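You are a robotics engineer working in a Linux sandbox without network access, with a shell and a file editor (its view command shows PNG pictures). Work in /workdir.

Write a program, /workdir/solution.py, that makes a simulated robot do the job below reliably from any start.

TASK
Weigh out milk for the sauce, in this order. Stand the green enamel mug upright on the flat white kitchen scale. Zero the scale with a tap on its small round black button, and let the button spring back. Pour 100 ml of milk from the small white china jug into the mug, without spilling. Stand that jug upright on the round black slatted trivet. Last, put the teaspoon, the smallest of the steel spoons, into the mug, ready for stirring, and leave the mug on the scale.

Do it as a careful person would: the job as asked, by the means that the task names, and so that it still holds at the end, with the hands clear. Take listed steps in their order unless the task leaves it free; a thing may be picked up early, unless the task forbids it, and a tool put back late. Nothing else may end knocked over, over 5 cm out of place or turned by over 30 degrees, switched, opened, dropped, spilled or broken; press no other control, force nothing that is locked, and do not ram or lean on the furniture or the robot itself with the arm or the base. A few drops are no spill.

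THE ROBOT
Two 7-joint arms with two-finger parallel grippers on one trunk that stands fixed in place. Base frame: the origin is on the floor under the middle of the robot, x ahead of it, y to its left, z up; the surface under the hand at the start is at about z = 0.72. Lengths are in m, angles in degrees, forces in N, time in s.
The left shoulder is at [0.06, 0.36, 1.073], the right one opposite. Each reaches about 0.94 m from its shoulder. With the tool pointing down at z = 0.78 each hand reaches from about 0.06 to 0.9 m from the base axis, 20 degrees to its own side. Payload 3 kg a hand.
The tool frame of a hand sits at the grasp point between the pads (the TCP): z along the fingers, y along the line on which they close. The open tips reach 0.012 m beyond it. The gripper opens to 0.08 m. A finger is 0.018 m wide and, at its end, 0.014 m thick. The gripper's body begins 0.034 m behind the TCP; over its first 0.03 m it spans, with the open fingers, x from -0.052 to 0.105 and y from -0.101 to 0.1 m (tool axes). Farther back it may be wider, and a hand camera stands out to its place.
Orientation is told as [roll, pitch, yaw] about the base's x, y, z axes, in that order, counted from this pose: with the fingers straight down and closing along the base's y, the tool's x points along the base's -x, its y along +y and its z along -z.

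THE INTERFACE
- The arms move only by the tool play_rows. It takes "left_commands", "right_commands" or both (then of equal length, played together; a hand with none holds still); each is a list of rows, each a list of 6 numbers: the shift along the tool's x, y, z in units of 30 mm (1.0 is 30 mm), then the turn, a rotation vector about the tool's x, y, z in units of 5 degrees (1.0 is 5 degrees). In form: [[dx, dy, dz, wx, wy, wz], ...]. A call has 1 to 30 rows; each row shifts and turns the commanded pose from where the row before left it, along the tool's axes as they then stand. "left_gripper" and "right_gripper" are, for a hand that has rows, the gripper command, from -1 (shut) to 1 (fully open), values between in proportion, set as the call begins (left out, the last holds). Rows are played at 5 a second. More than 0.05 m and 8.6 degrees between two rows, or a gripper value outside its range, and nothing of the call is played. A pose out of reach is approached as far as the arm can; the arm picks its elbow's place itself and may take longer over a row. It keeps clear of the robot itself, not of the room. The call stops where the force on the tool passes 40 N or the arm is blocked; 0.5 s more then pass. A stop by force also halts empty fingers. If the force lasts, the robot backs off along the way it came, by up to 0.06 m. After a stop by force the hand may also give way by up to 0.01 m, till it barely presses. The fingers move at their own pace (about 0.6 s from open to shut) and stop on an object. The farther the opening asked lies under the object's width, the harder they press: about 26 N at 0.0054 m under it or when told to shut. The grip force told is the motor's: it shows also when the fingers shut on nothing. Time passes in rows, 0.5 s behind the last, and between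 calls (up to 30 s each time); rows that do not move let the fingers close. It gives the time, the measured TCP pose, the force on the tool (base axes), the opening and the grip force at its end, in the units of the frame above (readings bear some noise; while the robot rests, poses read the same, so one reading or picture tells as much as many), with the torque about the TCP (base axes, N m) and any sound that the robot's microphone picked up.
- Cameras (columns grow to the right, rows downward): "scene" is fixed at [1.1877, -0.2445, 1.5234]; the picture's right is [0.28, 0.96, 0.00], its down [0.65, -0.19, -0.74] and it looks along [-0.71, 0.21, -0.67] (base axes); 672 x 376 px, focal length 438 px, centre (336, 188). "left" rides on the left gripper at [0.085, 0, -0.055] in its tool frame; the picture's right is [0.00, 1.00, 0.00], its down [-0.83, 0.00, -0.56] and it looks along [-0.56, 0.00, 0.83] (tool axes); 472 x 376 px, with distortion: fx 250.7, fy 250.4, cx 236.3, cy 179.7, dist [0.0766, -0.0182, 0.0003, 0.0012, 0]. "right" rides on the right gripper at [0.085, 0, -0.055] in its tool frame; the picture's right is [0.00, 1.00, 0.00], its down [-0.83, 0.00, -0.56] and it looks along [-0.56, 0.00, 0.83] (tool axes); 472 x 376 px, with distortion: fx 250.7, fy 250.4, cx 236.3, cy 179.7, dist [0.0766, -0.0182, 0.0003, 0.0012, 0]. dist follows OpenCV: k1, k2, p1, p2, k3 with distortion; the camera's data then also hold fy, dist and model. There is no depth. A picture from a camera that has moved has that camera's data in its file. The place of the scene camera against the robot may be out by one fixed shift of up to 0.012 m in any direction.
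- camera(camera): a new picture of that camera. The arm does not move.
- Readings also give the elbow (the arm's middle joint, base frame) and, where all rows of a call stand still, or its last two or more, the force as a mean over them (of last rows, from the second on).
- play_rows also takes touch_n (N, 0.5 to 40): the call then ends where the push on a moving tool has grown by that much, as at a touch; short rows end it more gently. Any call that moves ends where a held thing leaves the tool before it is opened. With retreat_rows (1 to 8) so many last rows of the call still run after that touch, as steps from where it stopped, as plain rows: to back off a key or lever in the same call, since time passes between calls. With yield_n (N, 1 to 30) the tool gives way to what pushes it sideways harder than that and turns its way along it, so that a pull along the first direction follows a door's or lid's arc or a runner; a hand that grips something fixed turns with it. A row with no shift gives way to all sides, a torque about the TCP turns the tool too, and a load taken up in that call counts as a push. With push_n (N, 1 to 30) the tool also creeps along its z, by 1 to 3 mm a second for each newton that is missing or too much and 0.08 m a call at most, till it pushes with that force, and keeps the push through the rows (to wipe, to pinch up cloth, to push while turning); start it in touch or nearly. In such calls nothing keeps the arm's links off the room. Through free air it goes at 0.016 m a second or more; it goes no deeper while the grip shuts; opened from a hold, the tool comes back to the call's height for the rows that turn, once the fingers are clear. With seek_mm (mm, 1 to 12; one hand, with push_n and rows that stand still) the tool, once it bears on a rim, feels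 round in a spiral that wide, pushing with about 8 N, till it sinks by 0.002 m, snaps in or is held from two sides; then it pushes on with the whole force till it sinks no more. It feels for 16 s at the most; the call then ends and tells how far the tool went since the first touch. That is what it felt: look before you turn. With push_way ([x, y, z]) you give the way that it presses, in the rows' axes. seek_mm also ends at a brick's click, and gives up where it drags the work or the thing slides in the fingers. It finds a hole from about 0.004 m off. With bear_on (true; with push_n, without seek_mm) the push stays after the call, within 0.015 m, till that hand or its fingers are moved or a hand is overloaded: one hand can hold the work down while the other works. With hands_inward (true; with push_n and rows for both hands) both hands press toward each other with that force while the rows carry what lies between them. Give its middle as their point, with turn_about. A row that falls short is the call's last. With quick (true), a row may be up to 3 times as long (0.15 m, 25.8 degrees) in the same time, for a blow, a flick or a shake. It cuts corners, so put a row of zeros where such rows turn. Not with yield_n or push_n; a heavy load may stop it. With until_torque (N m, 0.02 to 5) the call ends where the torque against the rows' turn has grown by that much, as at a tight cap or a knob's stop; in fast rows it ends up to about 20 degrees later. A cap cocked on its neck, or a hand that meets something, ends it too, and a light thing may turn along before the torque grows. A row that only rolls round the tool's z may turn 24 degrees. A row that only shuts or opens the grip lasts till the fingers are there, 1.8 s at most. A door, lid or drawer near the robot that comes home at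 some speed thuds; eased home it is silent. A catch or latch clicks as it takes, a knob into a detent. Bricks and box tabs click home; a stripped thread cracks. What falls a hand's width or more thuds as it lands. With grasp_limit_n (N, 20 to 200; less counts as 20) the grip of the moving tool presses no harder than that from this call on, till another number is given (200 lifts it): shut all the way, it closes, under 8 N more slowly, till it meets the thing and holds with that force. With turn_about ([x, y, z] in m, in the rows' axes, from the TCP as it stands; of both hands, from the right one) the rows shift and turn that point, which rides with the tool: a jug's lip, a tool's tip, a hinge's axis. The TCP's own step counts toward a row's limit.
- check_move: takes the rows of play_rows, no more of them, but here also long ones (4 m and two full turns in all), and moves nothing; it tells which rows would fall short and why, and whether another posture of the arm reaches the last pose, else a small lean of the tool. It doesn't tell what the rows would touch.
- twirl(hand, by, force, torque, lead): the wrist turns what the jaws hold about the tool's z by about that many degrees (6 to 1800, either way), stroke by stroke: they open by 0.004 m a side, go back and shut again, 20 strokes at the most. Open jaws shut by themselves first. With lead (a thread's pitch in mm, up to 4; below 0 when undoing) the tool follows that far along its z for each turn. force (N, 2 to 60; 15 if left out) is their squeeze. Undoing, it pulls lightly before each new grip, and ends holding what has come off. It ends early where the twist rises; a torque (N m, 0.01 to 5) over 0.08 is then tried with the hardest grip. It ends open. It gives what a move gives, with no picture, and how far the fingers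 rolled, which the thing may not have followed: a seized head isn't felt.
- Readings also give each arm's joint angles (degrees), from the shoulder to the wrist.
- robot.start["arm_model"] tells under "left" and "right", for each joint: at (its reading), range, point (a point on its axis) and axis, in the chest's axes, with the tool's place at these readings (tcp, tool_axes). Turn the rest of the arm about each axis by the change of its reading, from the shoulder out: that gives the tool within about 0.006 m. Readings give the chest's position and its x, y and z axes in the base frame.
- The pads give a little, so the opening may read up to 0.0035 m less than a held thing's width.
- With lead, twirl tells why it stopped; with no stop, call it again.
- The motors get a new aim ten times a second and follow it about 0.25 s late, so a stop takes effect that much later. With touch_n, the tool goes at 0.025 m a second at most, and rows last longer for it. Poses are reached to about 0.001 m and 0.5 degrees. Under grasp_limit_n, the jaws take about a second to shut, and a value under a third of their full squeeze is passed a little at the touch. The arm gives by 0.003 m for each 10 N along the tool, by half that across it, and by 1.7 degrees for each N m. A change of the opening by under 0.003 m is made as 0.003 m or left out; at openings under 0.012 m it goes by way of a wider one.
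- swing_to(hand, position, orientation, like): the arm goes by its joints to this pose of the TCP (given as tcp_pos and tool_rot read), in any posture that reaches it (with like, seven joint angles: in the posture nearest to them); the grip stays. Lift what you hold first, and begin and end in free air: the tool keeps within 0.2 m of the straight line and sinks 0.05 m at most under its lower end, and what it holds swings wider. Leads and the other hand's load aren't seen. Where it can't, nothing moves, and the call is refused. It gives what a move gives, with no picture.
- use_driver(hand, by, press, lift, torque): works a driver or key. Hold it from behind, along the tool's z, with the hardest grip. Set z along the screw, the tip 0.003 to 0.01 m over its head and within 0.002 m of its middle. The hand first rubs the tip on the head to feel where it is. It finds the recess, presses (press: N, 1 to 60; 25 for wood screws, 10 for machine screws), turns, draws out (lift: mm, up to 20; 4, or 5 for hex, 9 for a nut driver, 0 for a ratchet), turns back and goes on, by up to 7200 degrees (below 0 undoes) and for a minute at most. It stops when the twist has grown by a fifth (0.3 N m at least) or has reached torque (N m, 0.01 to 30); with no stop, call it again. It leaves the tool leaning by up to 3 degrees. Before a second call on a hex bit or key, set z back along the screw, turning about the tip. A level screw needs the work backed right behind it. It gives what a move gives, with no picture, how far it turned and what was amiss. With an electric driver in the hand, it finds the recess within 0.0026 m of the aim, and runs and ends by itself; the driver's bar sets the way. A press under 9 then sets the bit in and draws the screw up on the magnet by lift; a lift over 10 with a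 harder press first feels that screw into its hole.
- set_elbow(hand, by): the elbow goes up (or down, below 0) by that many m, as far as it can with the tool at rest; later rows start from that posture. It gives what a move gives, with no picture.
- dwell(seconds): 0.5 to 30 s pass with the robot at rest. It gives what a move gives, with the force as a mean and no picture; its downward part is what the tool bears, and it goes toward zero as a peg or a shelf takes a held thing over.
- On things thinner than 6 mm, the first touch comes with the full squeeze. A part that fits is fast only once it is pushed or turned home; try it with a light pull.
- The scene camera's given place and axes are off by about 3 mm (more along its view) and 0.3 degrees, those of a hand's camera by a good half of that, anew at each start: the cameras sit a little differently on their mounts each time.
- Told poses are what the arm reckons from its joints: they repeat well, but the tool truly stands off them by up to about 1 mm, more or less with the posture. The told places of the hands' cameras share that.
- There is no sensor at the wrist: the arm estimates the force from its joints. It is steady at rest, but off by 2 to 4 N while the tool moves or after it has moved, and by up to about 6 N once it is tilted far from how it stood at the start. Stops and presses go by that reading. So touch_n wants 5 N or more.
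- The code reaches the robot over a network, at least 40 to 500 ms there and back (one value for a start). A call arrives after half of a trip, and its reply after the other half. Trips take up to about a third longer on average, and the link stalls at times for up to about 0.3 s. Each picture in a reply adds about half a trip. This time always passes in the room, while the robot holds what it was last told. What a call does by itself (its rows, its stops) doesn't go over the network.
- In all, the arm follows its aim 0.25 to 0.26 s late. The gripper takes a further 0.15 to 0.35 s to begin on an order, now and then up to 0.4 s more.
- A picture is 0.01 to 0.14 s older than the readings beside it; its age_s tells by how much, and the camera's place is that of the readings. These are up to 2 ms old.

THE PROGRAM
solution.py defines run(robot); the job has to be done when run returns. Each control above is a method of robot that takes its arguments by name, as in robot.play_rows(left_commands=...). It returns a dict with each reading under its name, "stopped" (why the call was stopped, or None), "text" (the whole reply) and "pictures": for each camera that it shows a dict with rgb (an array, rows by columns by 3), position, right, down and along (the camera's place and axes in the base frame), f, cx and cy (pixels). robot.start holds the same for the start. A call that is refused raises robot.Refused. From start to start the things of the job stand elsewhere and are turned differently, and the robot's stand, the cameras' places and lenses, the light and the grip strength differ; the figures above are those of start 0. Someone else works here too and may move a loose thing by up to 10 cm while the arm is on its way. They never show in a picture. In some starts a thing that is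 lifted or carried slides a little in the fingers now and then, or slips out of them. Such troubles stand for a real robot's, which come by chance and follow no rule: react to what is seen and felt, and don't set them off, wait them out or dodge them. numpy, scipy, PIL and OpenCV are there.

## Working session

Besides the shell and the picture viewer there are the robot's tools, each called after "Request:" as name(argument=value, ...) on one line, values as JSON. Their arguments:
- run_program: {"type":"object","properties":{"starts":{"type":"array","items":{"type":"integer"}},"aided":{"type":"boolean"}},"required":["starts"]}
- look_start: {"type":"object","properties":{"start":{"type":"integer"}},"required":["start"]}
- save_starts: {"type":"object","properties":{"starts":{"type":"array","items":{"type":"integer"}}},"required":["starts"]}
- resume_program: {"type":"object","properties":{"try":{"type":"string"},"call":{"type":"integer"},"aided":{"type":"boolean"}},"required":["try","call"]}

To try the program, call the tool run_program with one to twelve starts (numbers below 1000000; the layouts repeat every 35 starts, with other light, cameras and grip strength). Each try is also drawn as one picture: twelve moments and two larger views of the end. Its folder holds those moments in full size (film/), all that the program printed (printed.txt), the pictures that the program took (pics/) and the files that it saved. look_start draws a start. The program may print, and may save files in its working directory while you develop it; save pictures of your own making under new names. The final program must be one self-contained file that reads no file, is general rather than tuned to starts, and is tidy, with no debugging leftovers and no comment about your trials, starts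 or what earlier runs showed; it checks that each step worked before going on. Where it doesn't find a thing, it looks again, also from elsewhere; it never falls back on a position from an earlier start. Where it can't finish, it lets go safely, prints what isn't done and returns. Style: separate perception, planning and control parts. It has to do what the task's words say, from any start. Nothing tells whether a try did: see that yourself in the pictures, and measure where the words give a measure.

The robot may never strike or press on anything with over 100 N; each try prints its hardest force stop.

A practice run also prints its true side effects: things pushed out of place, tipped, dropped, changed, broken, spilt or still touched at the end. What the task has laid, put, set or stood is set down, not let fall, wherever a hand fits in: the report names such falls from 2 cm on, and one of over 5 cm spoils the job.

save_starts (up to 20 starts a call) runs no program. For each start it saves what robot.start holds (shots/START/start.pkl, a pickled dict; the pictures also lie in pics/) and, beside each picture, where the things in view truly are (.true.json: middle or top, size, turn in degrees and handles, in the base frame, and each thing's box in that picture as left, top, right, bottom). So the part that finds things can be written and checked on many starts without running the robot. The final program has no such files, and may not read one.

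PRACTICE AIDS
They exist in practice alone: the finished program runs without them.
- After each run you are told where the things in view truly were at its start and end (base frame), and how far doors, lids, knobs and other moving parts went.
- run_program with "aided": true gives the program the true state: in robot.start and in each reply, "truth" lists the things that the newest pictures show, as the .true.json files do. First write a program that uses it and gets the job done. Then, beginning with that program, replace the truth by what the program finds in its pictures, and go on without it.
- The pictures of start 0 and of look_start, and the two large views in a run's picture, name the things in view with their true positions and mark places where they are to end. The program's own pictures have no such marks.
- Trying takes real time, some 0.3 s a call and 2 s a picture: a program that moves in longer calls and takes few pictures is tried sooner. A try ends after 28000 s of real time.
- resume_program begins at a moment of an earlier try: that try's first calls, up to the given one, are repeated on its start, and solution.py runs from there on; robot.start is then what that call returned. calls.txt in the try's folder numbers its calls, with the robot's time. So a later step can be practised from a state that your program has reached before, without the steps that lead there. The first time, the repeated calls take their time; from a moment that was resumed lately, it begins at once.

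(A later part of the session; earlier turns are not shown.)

```bash
cd /workdir && cat src/c_plan.py
```

```text
# ======================================================================================
# Planning
# ======================================================================================

TRAVEL_HEIGHT = 1.0  # free moves of an empty hand begin and end this high
HOVER = 0.10  # the height over its aim from which a hand takes a close look
CLUTTER_TOP = TABLE + 0.105  # the arm's links stay above this
# Spheres (x, y, z, radius) that enclose a hand and its wrist.
HAND_SPHERES = np.array(
    [(0, y, z, 0.036) for y in (-0.085, -0.043, 0, 0.043, 0.085) for z in (0.055, 0.092)]
    + [(0.035, 0, 0.062, 0.032), (-0.087, 0, 0.06, 0.028), (-0.05, 0, 0.08, 0.016),
       (0, 0.048, 0.008, 0.024), (0, -0.048, 0.008, 0.024), (0, 0, 0.14, 0.06), (0, 0, 0.215, 0.056)])
LINK_RADII = np.array([0.06, 0.055, 0.055, 0.08, 0.065, 0.065, 0.08, 0.07])
ARM_RADII = np.r_[HAND_SPHERES[:, 3], LINK_RADII]

Option = namedtuple("Option", "cost path choice")  # a path of hand poses and what it stands for
Plan = namedtuple("Plan", "cost side path joints choice")
Grip = namedtuple("Grip", "cost hand opening widths")  # hand pose in the thing's frame; widths that mean a hold
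Goal = namedtuple("Goal", "cost poses")  # the thing's poses from its arrival on


class Arm:
    """Kinematics of one arm, for many postures (rows of joint angles in radians) at once."""

    def __init__(self, model, chest, chest_axes):
        self.rest = np.radians(model["at"])
        self.low, self.high = np.radians(model["range"]).T
        self.points = np.array(model["point"]) @ chest_axes + chest
        self.spins = np.array(model["axis"]) @ chest_axes
        self.spins /= np.linalg.norm(self.spins, axis=1, keepdims=True)
        self.tcp = np.array(model["tcp"]) @ chest_axes + chest
        self.hand_axes = (np.array(model["tool_axes"]) @ chest_axes).T @ TOOL_AXES
        self.cross = np.array([np.cross(np.eye(3), spin) for spin in self.spins])
        self.shoulder = self.points[1]
        self.outward = np.sign(self.shoulder[1])

    def frames(self, joints):
        """TCP, hand axes, and each joint's point and axis."""
        turn, shift = np.tile(np.eye(3), (len(joints), 1, 1)), np.zeros((len(joints), 3))
        points, spins = np.empty((2, len(joints), 7, 3))
        for i, cross in enumerate(self.cross):
            points[:, i], spins[:, i] = turn @ self.points[i] + shift, turn @ self.spins[i]
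            angle = (joints[:, i] - self.rest[i])[:, None, None]
            turn = turn @ (np.eye(3) + np.sin(angle) * cross + (1 - np.cos(angle)) * (cross @ cross))
            shift = points[:, i] - turn @ self.points[i]
        return turn @ self.tcp + shift, turn @ self.hand_axes, points, spins

    def solve(self, joints, poses, rounds, damping):
        """Move each posture toward its pose by the least joint motion; also give the error left."""
        target = axes(poses)
        for _ in range(rounds):
            tcp, hand, points, spins = self.frames(joints)
            twist = Rotation.from_matrix(target @ hand.transpose(0, 2, 1)).as_rotvec()
            error = np.hstack([poses[:, :3] - tcp, 0.3 * twist])
            jacobian = np.concatenate([np.cross(spins, tcp[:, None] - points), 0.3 * spins], 2)
            gram = jacobian.transpose(0, 2, 1) @ jacobian + damping ** 2 * np.eye(6)
            step = (jacobian @ np.linalg.solve(gram, error[..., None]))[..., 0]
            step *= 0.4 / np.maximum(np.abs(step).max(1, keepdims=True), 0.4)
            joints = np.clip(joints + step, self.low, self.high)
        return joints, np.abs(error).max(1)

    def postures(self, poses):
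        """Distinct postures that reach the poses, and the index of the pose that each reaches."""
        seeds = np.radians([(-swivel * 0.8, 20, swivel, 110, forearm, 40, wrist) for swivel, forearm, wrist
                            in product((0, -35, 35, -75, 75), (0, -110, 110), (-140, -45, 50))])
        owner = np.repeat(np.arange(len(poses)), len(seeds))
        joints = np.tile(seeds, (len(poses), 1))
        joints[:, 0] += self.spins[0, 2] * np.radians(bearing((poses[owner, :3] - self.shoulder).T))
        joints, error = self.solve(joints, poses[owner], 20, 0.02)
        joints, owner = joints[error < 1e-3], owner[error < 1e-3]
        keep = np.unique(np.c_[owner, np.round(joints[:, ::2] / 0.5)], axis=0, return_index=True)[1]
        return joints[keep], owner[keep]

    def spheres(self, joints):
        """Centres of the spheres that enclose hand and arm, in the order of ARM_RADII."""
        tcp, hand, points, spins = self.frames(joints)
        elbow, wrist, across = points[:, 3], points[:, 4], 0.07 * spins[:, 5]
        links = [wrist, wrist + across, wrist - across]
        links += [wrist + share * (elbow - wrist) for share in (0.25, 0.5, 0.75, 1)]
        links.append((elbow + self.shoulder) / 2)
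        return np.hstack([tcp[:, None] + HAND_SPHERES[:, :3] @ hand.transpose(0, 2, 1), np.stack(links, 1)])

    def entry(self, pose):
        """Where a path to the pose begins: high above it, at an easy distance from the shoulder."""
        distance = flat_distance(pose, self.shoulder)
        outward = (np.clip(distance, 0.38, 0.74) - distance) * heading(bearing(pose[:3] - self.shoulder))
        return at_height(pose, max(pose[2], TRAVEL_HEIGHT)) + np.r_[outward, 0, 0, 0]

    def stretch(self, poses):
        """Least distance from the shoulder to the wrist with the hand at these poses."""
        up = axes(poses)[..., 2]
        gap = self.shoulder - poses[..., :3] - 0.207 * up
        along = (gap * up).sum(-1)
        return np.hypot(along, np.linalg.norm(gap - along[..., None] * up, axis=-1) - 0.088)

    def strain(self, joints, others):
        """Cost of postures: joint limits, a straight elbow, and nearness to room and other arm."""
        def excess(value, free, span):
            return np.maximum(0, (value - free) / span) ** 2

        centres = self.spheres(joints)
        links, elbow = centres[:, -len(LINK_RADII):], centres[:, -2]
        slack = np.degrees(np.minimum(joints - self.low, self.high - joints).min(1))
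        gap = (np.linalg.norm(centres[:, 4::2, None] - others, axis=3)
               - ARM_RADII[4::2, None] - ARM_RADII).min((1, 2))
        side = elbow[:, 1] * self.outward
        return (excess(-slack, -18, 5) + excess(-np.degrees(joints[:, 3]), -55, 8)
                + excess(-(links[..., 2] - LINK_RADII).min(1), -CLUTTER_TOP - 0.02, 0.007)
                + excess(-gap, -0.04, 0.012) + excess(side, 0.52, 0.035)
                + excess(-side - np.maximum(elbow[:, 0], 0), -0.26, 0.03)
                + 0.3 * excess(np.abs(side - abs(self.shoulder[1])), 0, 0.2)
                + excess(-elbow[:, 2], -self.shoulder[2] - 0.06, 0.04))


def leg_steps(paths, step=0.05, turn=12.0):
    change = np.abs(np.diff(paths, axis=-2))
    steps = np.maximum(np.linalg.norm(change[..., :3], axis=-1) / step, change[..., 3:].max(-1) / turn)
    return np.maximum(1, np.ceil(steps.reshape(-1, steps.shape[-1]).max(0))).astype(int)


class Planner:
    """Chooses grips, paths and postures for the two arms."""

    MAX_STRETCH = 0.7155
    MAX_STRAIN = 9.0

    def __init__(self, start):
        chest, chest_axes = np.array(start["chest position"]), np.array(start["chest axes"])
        self.arms = {side: Arm(start["arm_model"][side], chest, chest_axes) for side in SIDES}
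        self.shoulders = [arm.shoulder for arm in self.arms.values()]
        self.parks = {side: self.rank(side, [Option(0, np.array([self.park_pose(side)] * 2), None)],
                                      np.full((len(ARM_RADII), 3), 9.0))[0] for side in SIDES}

    def park_pose(self, side):
        outward = self.arms[side].outward
        return make_pose((0.36, 0.45 * outward, 1.13), roll=-20 * outward, pitch=14)

    def parked_other(self, side):
        other = other_side(side)
        return self.arms[other].spheres(self.parks[other].joints[:1])[0]

    def rank(self, side, options, others=None, joints=None, limit=40):
        """The options that the arm can follow, best first, each with its postures on the way.

        With joints the paths go on from that posture; otherwise the first posture is chosen too.
        """
        arm = self.arms[side]
        others = self.parked_other(side) if others is None else others
        if not options:
            return []
        paths = np.array([option.path for option in options])
        stretch = arm.stretch(paths[:, 1:]).max(1)
        costs = np.array([option.cost for option in options])
        order = np.argsort(costs + 150 * np.maximum(0, stretch - 0.70))
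        order = order[stretch[order] < self.MAX_STRETCH]
        for first in range(0, min(len(order), 8 * limit), limit):
            batch = order[first:first + limit]
            if joints is None:
                start, owner = arm.postures(paths[batch, 0])
            else:
                start, owner = np.tile(joints, (len(batch), 1)), np.arange(len(batch))
            owner, strain, tracks = self._follow(arm, start, batch[owner], paths, others, joints is None)
            plans = {}
            for i in np.argsort(costs[owner] + strain):
                option = options[owner[i]]
                plans.setdefault(owner[i], Plan(option.cost + strain[i], side, option.path, tracks[i], option.choice))
            if plans:
                return list(plans.values())
        return []

    def _follow(self, arm, joints, owner, paths, others, free_start):
        """Track the paths as the robot does and keep the postures that get through."""
        if not len(owner):
            return owner, np.zeros(0), None
        worst = arm.strain(joints, others)
        allowed = np.full(len(owner), self.MAX_STRAIN) if free_start else np.maximum(self.MAX_STRAIN, worst + 2)
        tracks = joints[:, None]
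        for leg, steps in enumerate(leg_steps(paths[np.unique(owner)])):
            for share in np.arange(1, steps + 1) / steps:
                poses = paths[owner, leg] * (1 - share) + paths[owner, leg + 1] * share
                joints, error = arm.solve(joints, poses, 3, 0.005)
                worst = np.maximum(worst, arm.strain(joints, others))
                keep = (error < 0.002) & (worst < allowed)
                joints, owner, worst, allowed, tracks = (a[keep] for a in (joints, owner, worst, allowed, tracks))
                if not len(owner):
                    return owner, worst, None
            tracks = np.hstack([tracks, joints[:, None]])
        return owner, worst, tracks

    def can_swing(self, side, start, end, others):
        """Whether the straight way between two postures stays high and clear of the other arm."""
        arm = self.arms[side]
        centres = arm.spheres(np.linspace(start, end, 15))
        gaps = np.linalg.norm(centres[:, :, None] - others, axis=3) - ARM_RADII[:, None] - ARM_RADII
        lowest = (centres[..., 2] - ARM_RADII).min(1)
        return (gaps.min() > 0.01 and lowest.min() > min(CLUTTER_TOP + 0.08, lowest[[0, -1]].min() - 0.01)
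                and (np.abs(centres[..., 1]) + ARM_RADII).max() < 0.76)

    def hauls(self, kind, thing, grips, goals, relief):
        """Plans, for either arm, for taking a thing from where it lies to one of the goals."""
        plans, grasps = [], [compose(thing, grip.hand) for grip in grips]
        for side, arm in self.arms.items():
            approaches = [Option(grip.cost, np.array([arm.entry(grasp), raised(grasp, HOVER), grasp]), grip)
                          for grip, grasp in zip(grips, grasps)]
            options = []
            for approach in self.rank(side, approaches, limit=80)[:12 if kind == "mug" else 5]:
                grip = approach.choice
                options += [Option(grip.cost + cost, unwrapped([*approach.path, *path]), grip)
                            for goal in goals(side, grip.hand)
                            for cost, path in carry_paths(kind, thing, grip.hand, goal, relief)]
            plans += self.rank(side, options)
        return sorted(plans, key=lambda plan: plan.cost)

    def stopovers(self, onward, thing, relief):
        """Goals on the bare table from which the onward plans exist, each at the cost of those."""
        def remoteness(spot):
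            return flat_distance(spot, thing) + 3 * max(flat_distance(spot, arm.shoulder) for arm in self.arms.values())

        spots, goals = [], []
        for spot in sorted(relief.free_spots(0.085), key=remoteness):
            if len(spots) < 4 and len(goals) < 8 and all(flat_distance(spot, other) > 0.1 for other in spots):
                spots.append(spot)
                for yaw in range(0, 360, 60):
                    goals += [standing_goal(spot, yaw, plan.cost) for plan in onward(make_pose(spot, yaw=yaw))[:1]]
        return goals

    def deliver(self, side, kind, hand, hold, joints, goals, relief):
        """Plans for taking a thing that is in the hand to one of the goals."""
        thing = compose(hand, invert(hold))
        options = [Option(cost, unwrapped([hand] + path), goal)
                   for goal in goals for cost, path in carry_paths(kind, thing, hold, goal, relief)]
        return self.rank(side, options, joints=joints)

    def look(self, side, target, turns, distance=0.24):
        """Plans for a view of the target from above."""
        toward = bearing(target - self.arms[side].shoulder)
        options = []
        for turn, slant in product(turns, (10, 22, 34, 46)):
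            pose = view_pose(target, toward + turn, slant, distance)
            pose = at_height(pose, max(pose[2], CLUTTER_TOP + 0.06))
            options.append(Option(abs(turn) / 80 + slant / 30, np.array([self.arms[side].entry(pose), pose]), None))
        return self.rank(side, options)

    def watch(self, pour, scale, mug):
        """Plans for the other hand to see the display, unhidden, and the mug all through a pour."""
        side, pourer = other_side(pour.side), self.arms[pour.side]
        tracks = pourer.spheres(pour.joints[-len(POUR_TILTS) - 1:])
        blockers = np.vstack([tracks.reshape(-1, 3), to_world(mug, [(0, 0, 0.02), (0, 0, 0.06), (0.055, 0, 0.045)])])
        radii = np.r_[np.tile(ARM_RADII, len(tracks)), 0.047, 0.049, 0.027]
        display = to_world(scale, SCALE_DISPLAY)
        corners = to_world(scale, SCALE_DISPLAY + np.array(list(product((-1, 1), (-1, 1), (0,)))) * [*DISPLAY_HALF, 0])
        options = []
        for around, slant, distance in product(range(0, 360, 15), (20, 30, 40, 50, 58), (0.17, 0.21, 0.25, 0.30)):
            back = heading(around) * np.sin(np.radians(slant)) + UP * np.cos(np.radians(slant))
            rays = (display + distance * back - corners)[:, None]
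            offsets = blockers - corners[:, None]
            nearest = np.clip((offsets * rays).sum(2) / (rays ** 2).sum(2), 0, 1)[..., None] * rays
            view_gap = (np.linalg.norm(offsets - nearest, axis=2) - radii).min()
            if view_gap < 0.004:
                continue
            for spin, aside in product(range(0, 360, 45), (0, 20)):
                pose = view_pose(display, around + 180, slant, distance, spin, aside)
                mug_cut = out_of_picture(pose, mug[:3] + 0.02 * UP)
                centres = to_world(pose, HAND_SPHERES[:, :3])
                gap = (np.linalg.norm(centres[:, None] - blockers, axis=2) - radii - HAND_SPHERES[:, 3:]).min()
                lowest = (centres[:, 2] - HAND_SPHERES[:, 3]).min()
                if gap > 0.03 and lowest > CLUTTER_TOP and tilt_of(pose) < 72 and mug_cut < 0.25:
                    away = pose + np.r_[0.07 * heading(bearing(pose[:3] - mug[:3])) + 0.07 * UP, 0, 0, 0]
                    cost = (12 * distance / np.cos(np.radians(slant)) + 40 * max(0, 0.06 - gap)
                            + 60 * max(0, 0.015 - view_gap) + tilt_of(pose) / 60 + 4 * mug_cut)
                    options.append(Option(cost, np.array([self.arms[side].entry(away), away, pose]), None))
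        arm = self.arms[side]
        return [plan for plan in self.rank(side, options, tracks[0])
                if (np.linalg.norm(arm.spheres(plan.joints[-1:])[0][:, None] - blockers, axis=2)
                    - radii - ARM_RADII[:, None]).min() > 0.02]

    def tap(self, side, scale, relief):
        """Plans for pressing the scale's button with the shut fingertips."""
        button = to_world(scale, SCALE_BUTTON)
        toward = bearing(button - self.arms[side].shoulder)
        options = []
        for yaw, pitch, roll in product(range(-180, 180, 10), (-14, 0, 14, 28), (-18, -11, 0, 11, 18)):
            pose = make_pose((0, 0, 0), roll, pitch, yaw)
            tip = np.array([0.006 * np.sign(pitch), -0.008 * np.sign(roll), -FINGER_REACH])
            pose[:3] = button - axes(pose) @ tip
            gap = relief.gap(to_world(raised(pose, -0.003), HAND_BODY))
            cost = (abs(wrap(yaw - toward)) / 120 + abs(pitch) / 20 + abs(roll) / 20
                    + 150 * max(0, 0.012 - gap) + 400 * max(0, -gap))
            options.append(Option(cost, np.array([self.arms[side].entry(pose), pose]), None))
        return self.rank(side, options)


def other_side(side):
    return SIDES[1 - SIDES.index(side)]


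def view_pose(target, yaw, slant, distance, spin=0, aside=0):
    """Hand pose whose camera sees the target along a line slanted from the vertical toward yaw.

    The camera is spun about that line, and tipped so that the target shows aside of the fingers.
    """
    line = axes(make_pose((0, 0, 0), pitch=-slant, yaw=yaw))
    hand = line @ axes(make_pose((0, 0, 0), pitch=CAMERA_SLANT - aside, yaw=spin))
    return pose_from(target + distance * line[:, 2] - hand @ CAMERA_PLACE, hand)


def out_of_picture(pose, point):
    """How far, in focal lengths, a point lies outside the middle of the picture that a hand takes."""
    down, right, back = to_world(invert(compose(pose, make_pose(CAMERA_PLACE, pitch=-CAMERA_SLANT))), point)
    return max(0, down / back - 0.5, -down / back - 0.35, abs(right / back) - 0.65)


def carry_paths(kind, thing, hold, goal, relief):
    """Hand paths that lift a thing over what is in the way to a goal, turning it either way round."""
    arrival = goal.poses[0]
    floor = relief.highest(thing, arrival, 0.11 if kind == "spoon" else 0.085) + 0.02
    shortest = wrap(arrival[5] - thing[5])
    ending = [compose(pose, hold) for pose in goal.poses]
    for turn in (shortest, shortest - 360 * np.sign(shortest)):
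        if abs(turn) < 335:
            way = []
            for share in (0, 0.5, 1):
                pose = thing + share * np.r_[(arrival - thing)[:5], turn]
                way.append(compose(raised(pose, max(0, floor - to_world(pose, SOLIDS[kind])[:, 2].min())), hold))
            yield goal.cost + abs(turn) / 150, way + ending


def crowding(relief, hand, opening, fingers=True):
    """Cost of a hand pose for coming near the things around it."""
    points = np.vstack([HAND_BODY, finger_points(opening)]) if fingers else HAND_BODY
    gap = relief.gap(to_world(hand, points))
    return 100 * max(0, 0.008 - gap) + 400 * max(0, -gap)


def mug_grips(mug, relief):
    """Pinches of the mug's wall from above, away from the handle."""
    grips = []
    for around, quarter, pitch in product(range(60, 301, 30), (-90, 90), (0, -20, 20)):
        hand = make_pose((MUG_WALL - 0.001) * heading(around) + (MUG_HEIGHT - 0.016) * UP, 0, pitch, around + quarter)
        cost = abs(pitch) / 15 + (quarter < 0) * 0.01 + crowding(relief, compose(mug, hand), 0.04)
        grips.append(Grip(cost, hand, 0.04, (0.0015, 0.009)))
    return grips


def jug_grips(jug, relief):
    """The neck from above, with the camera over the handle; the jug hangs under this grip."""
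    return [Grip(0, make_pose((0, 0, 0.0865)), FULL_OPENING, (0.057, 0.0625))]


def spoon_grips(spoon, relief, places=(-0.046,), leans=(0, 10, 20, 30)):
    """Pinches across the spoon at the given places, with the fingertips just off the table."""
    grips = []
    for x, lean, facing, roll in product(places, leans, (0, 180), (0, -8, 8)):
        width = 2 * np.interp(x, *SPOON_PROFILE.T[:2])
        hand = make_pose((x - FINGER_REACH * np.sin(np.radians(lean)), 0, 0), roll, -lean * np.cos(np.radians(facing)), facing)
        hand[2] = 0.0005 - to_world(hand, finger_points(width))[:, 2].min()
        cost = (abs(lean - 15) / 25 + abs(roll) / 4 + 20 * abs(x - places[0]) + 0.8 * (facing == 0)
                + crowding(relief, compose(spoon, hand), width + 0.022, False))
        grips.append(Grip(cost, hand, width + 0.022, (max(0.001, width - 0.006), width + 0.004)))
    return grips


def any_spoon_grips(spoon, relief):
    return spoon_grips(spoon, relief, (-0.02, -0.046, 0.0, 0.046), (-20, -10, 0, 10, 20, 30))


# The grips that serve the job, and those that will do for shifting a thing on the table.
GRIPS = {"mug": (mug_grips, mug_grips), "jug": (jug_grips, jug_grips), "spoon": (spoon_grips, any_spoon_grips)}


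def standing_goal(position, yaw, cost=0.0):
    return Goal(cost, [make_pose(position + 0.025 * UP, yaw=yaw), make_pose(position, yaw=yaw)])


def mug_goals(scale, shoulders):
    """On the pan within reach of a pour, with the handle away from the button and from the jug's side."""
    place = to_world(scale, SCALE_PAN - [0.008, 0, 0])
    shoulder = min(shoulders, key=lambda point: flat_distance(point, place))
    place += np.clip(flat_distance(shoulder, place) - 0.79, 0, 0.022) * heading(bearing(shoulder - place))
    return [standing_goal(place, scale[5] + turn, abs(turn - 120) / 60) for turn in (105, 120, 135)]


def trivet_goals(trivet):
    return [standing_goal(trivet[:3] + TRIVET_HEIGHT * UP, yaw) for yaw in range(0, 360, 20)]


POUR_TILTS = (22, 30, 38, 46, 56, 66, 76)
MAX_TILT = 82


def pour_pose(mug, yaw, tilt, hold):
    """The jug's pose with its lip over the mug, as low as jug and hand can go without touching."""
    pose = make_pose((0, 0, 0), pitch=tilt, yaw=yaw)
    lip = mug[:3] - np.interp(tilt, (22, 40), (0.002, 0.017)) * heading(yaw)
    pose[:3] = lip - axes(pose) @ JUG_LIP
    points = to_world(pose, np.vstack([SOLIDS["jug"], to_world(hold, np.vstack([HAND_BODY, finger_points(0.06)]))]))
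    outside = np.maximum(0, flat_distance(points.T, mug) - MUG_RIM - 0.005)
    return raised(pose, (mug[2] + MUG_HEIGHT + 0.011 - 2 * outside - points[:, 2]).max())


def pour_goals(mug, hold, shoulder):
    """Pours in the direction of the shoulder, which keeps the wrist within reach."""
    home = bearing(shoulder - mug[:3])
    goals = []
    for aside in range(-60, 61, 12):
        yaw = home + aside
        if abs(wrap(yaw + 180 - mug[5])) > 45:
            inward = np.clip(flat_distance(mug, shoulder) - 0.77, 0, 0.1) * heading(home)
            ready = make_pose(mug[:3] + inward + (MUG_HEIGHT + 0.022) * UP, yaw=yaw)
            goals.append(Goal((aside / 40) ** 2, [ready] + [pour_pose(mug, yaw, t, hold) for t in POUR_TILTS]))
    return goals


def spoon_goals(mug, hold):
    """Bowl down at the mug's bottom, handle slanting up over the opposite side of the rim."""
    goals = []
    hand = to_world(hold, np.vstack([HAND_BODY, finger_points(0.024)]))
    for slope in (56, 62, 68, 74):
        pose = make_pose((0, 0, 0), pitch=slope)
        points = to_world(pose, SOLIDS["spoon"])
        sunk = points[points[:, 2] < points[:, 2].min() + MUG_HEIGHT]
        room = np.sqrt((MUG_WALL - 0.007) ** 2 - sunk[:, 1] ** 2)
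        pose[:3] = (room - sunk[:, 0]).min(), 0, MUG_FLOOR + 0.002 - points[:, 2].min()
        around = to_world(pose, hand)
        gap = np.hypot(np.hypot(around[:, 0], around[:, 1]) - MUG_WALL, np.maximum(0, around[:, 2] - MUG_HEIGHT)).min()
        if gap > 0.009:
            inside = (slope - 56) / 12 + 100 * max(0, 0.015 - gap)
            for yaw in range(0, 360, 20):
                rest = compose(make_pose(mug[:3], yaw=yaw), pose)
                above = rest + np.r_[-0.022 * heading(yaw) + (MUG_HEIGHT + 0.012) * UP, 0, 0, 0]
                goals.append(Goal(inside, [above, rest]))
    return goals[:36]
```

```bash
cd /workdir && cat src/d1_rig.py src/d2_work.py
```

```text
# ======================================================================================
# Control
# ======================================================================================

class Rig:
    """The robot's controls in terms of hand poses."""

    ROW_TIME = 0.2
    MAX_ROWS = 30

    def __init__(self, robot):
        self.robot = robot
        self.readings = dict(robot.start)
        self.aims = {side: self.pose(side) for side in SIDES}

    def pose(self, side):
        return np.r_[self.readings[f"{side}_tcp_pos"], self.readings[f"{side}_tool_rot"]]

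    def joints(self, side):
        return np.radians(self.readings[f"{side}_joint angles"])

    def width(self, side):
        return self.readings[f"{side}_gripper_width"]

    def time(self):
        return self.readings["t"]

    def _call(self, control, **arguments):
        reply = getattr(self.robot, control)(**arguments)
        self.readings.update(reply)
        return reply

    def picture(self, side):
        return self._call("camera", camera=side)["pictures"][side]

    def wait(self, seconds):
        self._call("dwell", seconds=seconds)

    def swing(self, side, pose, joints):
        """Go by the joints to a pose in the given posture; tell whether the hand got there."""
        try:
            self._call("swing_to", hand=side, position=pose[:3].tolist(), orientation=wrap(pose[3:]).tolist(),
                       like=np.degrees(joints).tolist())
        except self.robot.Refused:
            return False
        self.aims[side] = self.pose(side)
        return np.linalg.norm(self.aims[side][:3] - pose[:3]) < 0.01

    def set_opening(self, side, opening):
        self._call("play_rows", **{f"{side}_commands": [[0.0] * 6] * 4, f"{side}_gripper": self._order(opening)})
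        return self.width(side)

    def move(self, side, *poses, speed=0.2, spin=40.0, opening=None, **guards):
        """Go through the poses, easing into and out of each leg; tell whether it ran to its end."""
        if opening is not None:
            guards[f"{side}_gripper"] = self._order(opening)
        path = unwrapped([self.aims[side], *poses])
        calls = [[]]
        for start, end in zip(path, path[1:]):
            for leg in self._legs(start, end, speed, spin):
                if len(calls[-1]) + len(leg) > self.MAX_ROWS:
                    calls.append([])
                calls[-1] += leg
        return all(self._play(side, steps, guards) for steps in calls)

    def tap(self, side, depth, force):
        """Go down slowly till the push has grown by the force, and back off in the same call."""
        sinks = [*np.arange(0.001, depth, 0.001), depth - 0.008, depth - 0.016]
        self._play(side, [raised(self.aims[side], -sink) for sink in sinks], {"touch_n": force, "retreat_rows": 2})

    def _legs(self, start, end, speed, spin):
        change = end - start
        rows = max(np.linalg.norm(change[:3]) / speed, np.abs(change[3:]).sum() / spin) / self.ROW_TIME
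        parts = max(1, int(np.ceil(rows / (self.MAX_ROWS - 3))))
        count = int(np.ceil(rows / parts)) + (2 if rows > 1.5 else 1)
        pace = np.minimum(np.minimum(np.arange(count), np.arange(count)[::-1]) + 1, 3)
        shares = np.cumsum(pace) / pace.sum()
        return [[start + change * (part + share) / parts for share in shares] for part in range(parts)]

    def _play(self, side, steps, guards):
        rows = []
        for before, after in zip([self.aims[side]] + steps, steps):
            tool = axes(before) @ TOOL_AXES
            turn = Rotation.from_matrix(tool.T @ axes(after) @ TOOL_AXES).as_rotvec(degrees=True)
            rows.append(np.r_[(after[:3] - before[:3]) @ tool / 0.03, turn / 5].tolist())
        stopped = self._call("play_rows", **{f"{side}_commands": rows}, **guards)["stopped"]
        reached = self.pose(side)
        miss, skew = np.linalg.norm(reached[:3] - steps[-1][:3]), angle_between(reached, steps[-1])
        self.aims[side] = reached if stopped or miss > 0.0035 or skew > 1.5 else steps[-1]
        return not stopped and miss < 0.008 and skew < 4

    @staticmethod
    def _order(opening):
        return float(np.clip(2 * opening / FULL_OPENING - 1, -1, 1))

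# A thing in a hand. Hold is the hand's pose in the thing's frame, and looks is that pose as the
# camera has it; origin is where the thing was taken from.
Load = namedtuple("Load", "side kind grip hold looks origin")
GENTLE = 0.04  # m/s at which things are lifted and lowered


class Worker:
    """Looks for things, takes them, carries them and sets them down, checking each move."""

    # Poses of the left hand, mirrored for the right one, from which the table is searched.
    STATIONS = [(0.45, 0.14, 1.06, 6, 22, 0), (0.56, 0.28, 1.02, 0, 30, 0), (0.42, 0.46, 1.02, 0, 38, 0),
                (0.38, 0.16, 1.02, 0, 40, -30)]
    EASY = 5.0  # a haul that costs more is weighed against one with a stopover

    def __init__(self, robot):
        self.rig, self.planner, self.scene = Rig(robot), Planner(robot.start), Scene()
        self.things = self.scene.things
        self.load = None
        self.first_views = [self._view_of(side, robot.start["pictures"][side]) for side in SIDES]

    # Looking

    def _view_of(self, side, picture):
        return View(picture, self.rig.pose(side), self.rig.width(side))

    def view(self, side):
        """A new view from a hand, less what the load and the other arm hide."""
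        view = self._view_of(side, self.rig.picture(side))
        view.hide({self.load.kind: self._carried()} if self.load else {}, zip(self._spheres(other_side(side)), ARM_RADII))
        return view

    def views_of(self, target, distance=0.24):
        """Go to one view of the target after another."""
        self.free_hands()
        side = min(SIDES, key=lambda side: flat_distance(target, self.planner.arms[side].shoulder))
        for turns in ((0, -25, 25), (45, 70), (-45, -70)):
            plans = self.planner.look(side, target, turns, distance)
            if plans:
                if not near(self.rig.aims[side], plans[0].path[-1], 0.015, 5):
                    self.rig.move(side, self.enter(plans).path[-1], opening=FULL_OPENING)
                yield self.view(side)

    def find_missing(self):
        """Look for what is missing: around its last place, then over the whole table from more and more sides."""
        for kind in [kind for kind in self.things if kind in self.scene.missing]:
            any(self.scene.track(kind, view) for view in self.views_of(self.things[kind][:3], 0.3))
        if not self.scene.missing:
            return
        views, self.first_views = self.first_views, []
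        for side in SIDES:
            self.park(side)
        views += [self.view(side) for side in SIDES]
        for station in self.STATIONS:
            for side, arm in self.planner.arms.items():
                self.rig.move(side, np.multiply(station, [1, arm.outward, 1, arm.outward, 1, arm.outward]))
                views.append(self.view(side))
                self.rig.move(side, self.planner.park_pose(side))
            self.scene.find_missing(views, Scene.LIKELY if station is self.STATIONS[-1] else Scene.CLEAR)
            if not self.scene.missing:
                return
        raise Unfinished("cannot find the " + " or the ".join(self.scene.missing))

    def confirm(self, kind, *views, expected=None):
        """Make sure that a thing is where it was thought to be, and refine its pose."""
        expected = self.things[kind] if expected is None else expected
        if not any(self.scene.track(kind, view) for view in views):
            raise Setback(f"the {kind} is not in view")
        if not near(self.things[kind], expected, 0.014, 14):
            raise Setback(f"the {kind} is not where it was")

    def recheck(self, kind, views):
        """Make sure that a thing has not been moved, as far as the views show it."""
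        doubts = []
        for view in views:
            in_place = self.scene.in_place(kind, view)
            if in_place:
                return
            if in_place is not None:
                doubts.append(view)
        if doubts:
            self.confirm(kind, *doubts)

    def both_views(self, side):
        """A view from this hand and, if it is asked for, one from the other."""
        return map(self.view, (side, other_side(side)))

    # Moving an empty hand

    def _spheres(self, side):
        return self.planner.arms[side].spheres(self.rig.joints(side)[None])[0]

    def _rise(self, side):
        pose = self.rig.aims[side]
        if pose[2] < TRAVEL_HEIGHT - 0.01:
            self.rig.move(side, at_height(pose, min(pose[2] + HOVER, TRAVEL_HEIGHT)), self.planner.arms[side].entry(pose))

    def _swing(self, plan, checked=True):
        side, joints = plan.side, plan.joints[0]
        if checked and not self.planner.can_swing(side, self.rig.joints(side), joints, self._spheres(other_side(side))):
            return False
        return self.rig.swing(side, plan.path[0], joints)

    def park(self, side):
        park = self.planner.parks[side]
        if np.abs(self.rig.joints(side) - park.joints[0]).max() > 0.15:
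            self._rise(side)
            if not self._swing(park):
                self.rig.move(side, at_height(self.rig.aims[side], park.path[0][2]))
                if not self._swing(park, checked=False):
                    self.rig.move(side, at_height(self.rig.aims[side], park.path[0][2]), park.path[0])

    def enter(self, plans):
        """Swing to the start of the first plan that can be reached, and give that plan."""
        for plan in plans[:8]:
            if not self.load:
                self.park(other_side(plan.side))
            self._rise(plan.side)
            if self._swing(plan):
                return plan
            self.park(plan.side)
            if self._swing(plan):
                return plan
        raise Setback("the arms find no way there")

    # Handling things

    def bring(self, kind, goals, suits=lambda plan: True):
        """Bring a thing to the start of one of its goals, by way of a stopover if need be; give the plan."""
        relief = self.scene.relief(without=kind)
        proper_grips, any_grips = GRIPS[kind]

        def onward(thing):
            return self.planner.hauls(kind, thing, proper_grips(thing, relief), goals, relief)

        if self.load:
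            plan = self._carry(goals, suits)
            if plan:
                return plan
            self.set_aside(self.planner.stopovers(onward, self._carried(), relief))
        thing = self.things[kind]
        plans = onward(thing)
        if not plans or plans[0].cost > self.EASY:
            stops = self.planner.stopovers(onward, thing, relief)
            detours = self.planner.hauls(kind, thing, any_grips(thing, relief), lambda *_: stops, relief)
            if detours and (not plans or detours[0].cost + 2 < plans[0].cost):
                self._pick(kind, detours)
                self.set_aside(stops)
                plans = onward(self.things[kind])
        self._pick(kind, plans)
        plan = self._carry(goals, suits)
        if not plan:
            raise Setback(f"the {kind} has to be taken anew")
        return plan

    def _pick(self, kind, plans):
        plan = self.enter(plans)
        side, grip, planned = plan.side, plan.choice, self.things[kind]
        for height, speed in ((HOVER, 0.2), (0.035, 0.1)):
            above = raised(compose(self.things[kind], grip.hand), height)
            arrived = self.rig.move(side, above, speed=speed, opening=grip.opening)
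            self.confirm(kind, self.view(side), expected=planned)
            if not arrived:
                raise Setback(f"the hand did not get to the {kind}")
        grasp = compose(self.things[kind], grip.hand)
        self.rig.move(side, grasp, speed=0.025, touch_n=8)
        if not (near(self.rig.pose(side), grasp, 0.004, 3)
                and grip.widths[0] <= self.rig.set_opening(side, 0) <= grip.widths[1]):
            self._let_go(side, grip.opening)
            raise Setback(f"the fingers missed the {kind}")
        looks = fit_hold(kind, self.view(side), self.rig.pose(side), grip.hand, 0.02)
        self.load = Load(side, kind, grip, grip.hand, looks.pose if looks.score > Scene.LIKELY[kind] else grip.hand,
                         self.things[kind])
        self.move_load(raised(grasp, 0.014))

    def _carried(self):
        return compose(self.rig.pose(self.load.side), invert(self.load.hold))

    def move_load(self, *poses, speed=GENTLE, spin=35):
        """Move the hand with its load, make sure that the load came along, and see how it sits now."""
        side, kind, grip, hold, looks, _ = self.load
        arrived = self.rig.move(side, *poses, speed=speed, spin=spin)
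        if not arrived:
            self.rig.wait(1.0)
        view = self._view_of(side, self.rig.picture(side))
        self.things[kind] = self._carried()
        if self.rig.width(side) < 0.6 * grip.widths[0]:
            self.release(at_height(make_pose(self.things[kind][:3], yaw=self.things[kind][5]), TABLE), grip.opening)
            self.scene.missing.append(kind)
            raise Setback(f"the {kind} slipped out")
        seen = fit_hold(kind, view, self.rig.pose(side), looks, 0.15)
        if seen.score > Scene.LIKELY[kind]:
            self.load = self.load._replace(hold=compose(compose(hold, invert(looks)), seen.pose), looks=seen.pose)
        if not arrived:
            raise Setback(f"the {kind} did not get through")

    def holds_well(self):
        return near(self.load.hold, self.load.grip.hand, 0.009, 7)

    def _carry(self, goals, suits=lambda plan: True):
        """Carry the load to the start of a goal, planning anew whenever it slides; give the plan, if any."""
        for _ in range(6):
            side, kind, _, hold, *_ = self.load
            plans = self.planner.deliver(side, kind, self.rig.aims[side], hold, self.rig.joints(side),
                                         goals(side, hold), self.scene.relief(without=kind))
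            plan = next(filter(suits, plans), None)
            if not plan:
                break
            for pose in plan.path[1:len(plan.path) - len(plan.choice.poses) + 1]:
                level = flat_distance(pose, self.rig.aims[side]) > 0.05
                self.move_load(pose, speed=2 * GENTLE if level else GENTLE)
                if not near(self.load.hold, hold, 0.002, 2):
                    break
            else:
                return plan
        return None

    def free_hands(self):
        if self.load:
            self.set_aside()

    def set_aside(self, stops=()):
        """Stand the load on the bare table: at one of the stops, or else near where it came from."""
        side, kind, *_, origin = self.load
        spots = sorted(self.scene.relief(without=kind).free_spots(0.07), key=lambda spot: flat_distance(spot, origin))
        anywhere = [standing_goal(spot, origin[5] + turn, 10 * flat_distance(spot, origin))
                    for spot, turn in product(spots[:36:3], range(0, 360, 45))]
        plan = self._carry(lambda *_: stops) or self._carry(lambda *_: anywhere)
        if not plan:
            self.move_load(self.planner.arms[side].entry(self.rig.aims[side]))
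            plan = self._carry(lambda *_: anywhere)
        if not plan:
            raise Unfinished(f"there is no place for the {kind}")
        self.set_down(plan.choice.poses[-1])

    def stand_on(self, base, kind, goals):
        """Stand a thing on the scale or the trivet, after a last look that it is still there."""
        plan = self.bring(kind, lambda *_: goals)
        self.recheck(base, self.both_views(plan.side))
        self.set_down(plan.choice.poses[-1])

    def set_down(self, rest):
        """Lower the load till it stands, let go, and see that it stands there."""
        side, kind, grip, hold, *_ = self.load
        self.rig.move(side, compose(raised(rest, 0.012), hold), speed=0.025, touch_n=8)
        self.rig.move(side, compose(raised(rest, -0.003 if kind == "spoon" else -0.009), hold), speed=0.008, touch_n=6)
        self.release(rest, grip.opening)
        view = self.view(side)
        self.confirm(kind, view)
        self.scene.carver.add(view, self.things)

    def release(self, rest, opening):
        side, self.things[self.load.kind] = self.load.side, rest
        self.load = None
        self._let_go(side, opening)

    def _let_go(self, side, opening):
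        self.rig.set_opening(side, opening)
        clear = compose(self.rig.aims[side], make_pose(0.035 * UP))
        self.rig.move(side, clear, raised(clear, HOVER - 0.035), speed=0.08)
```

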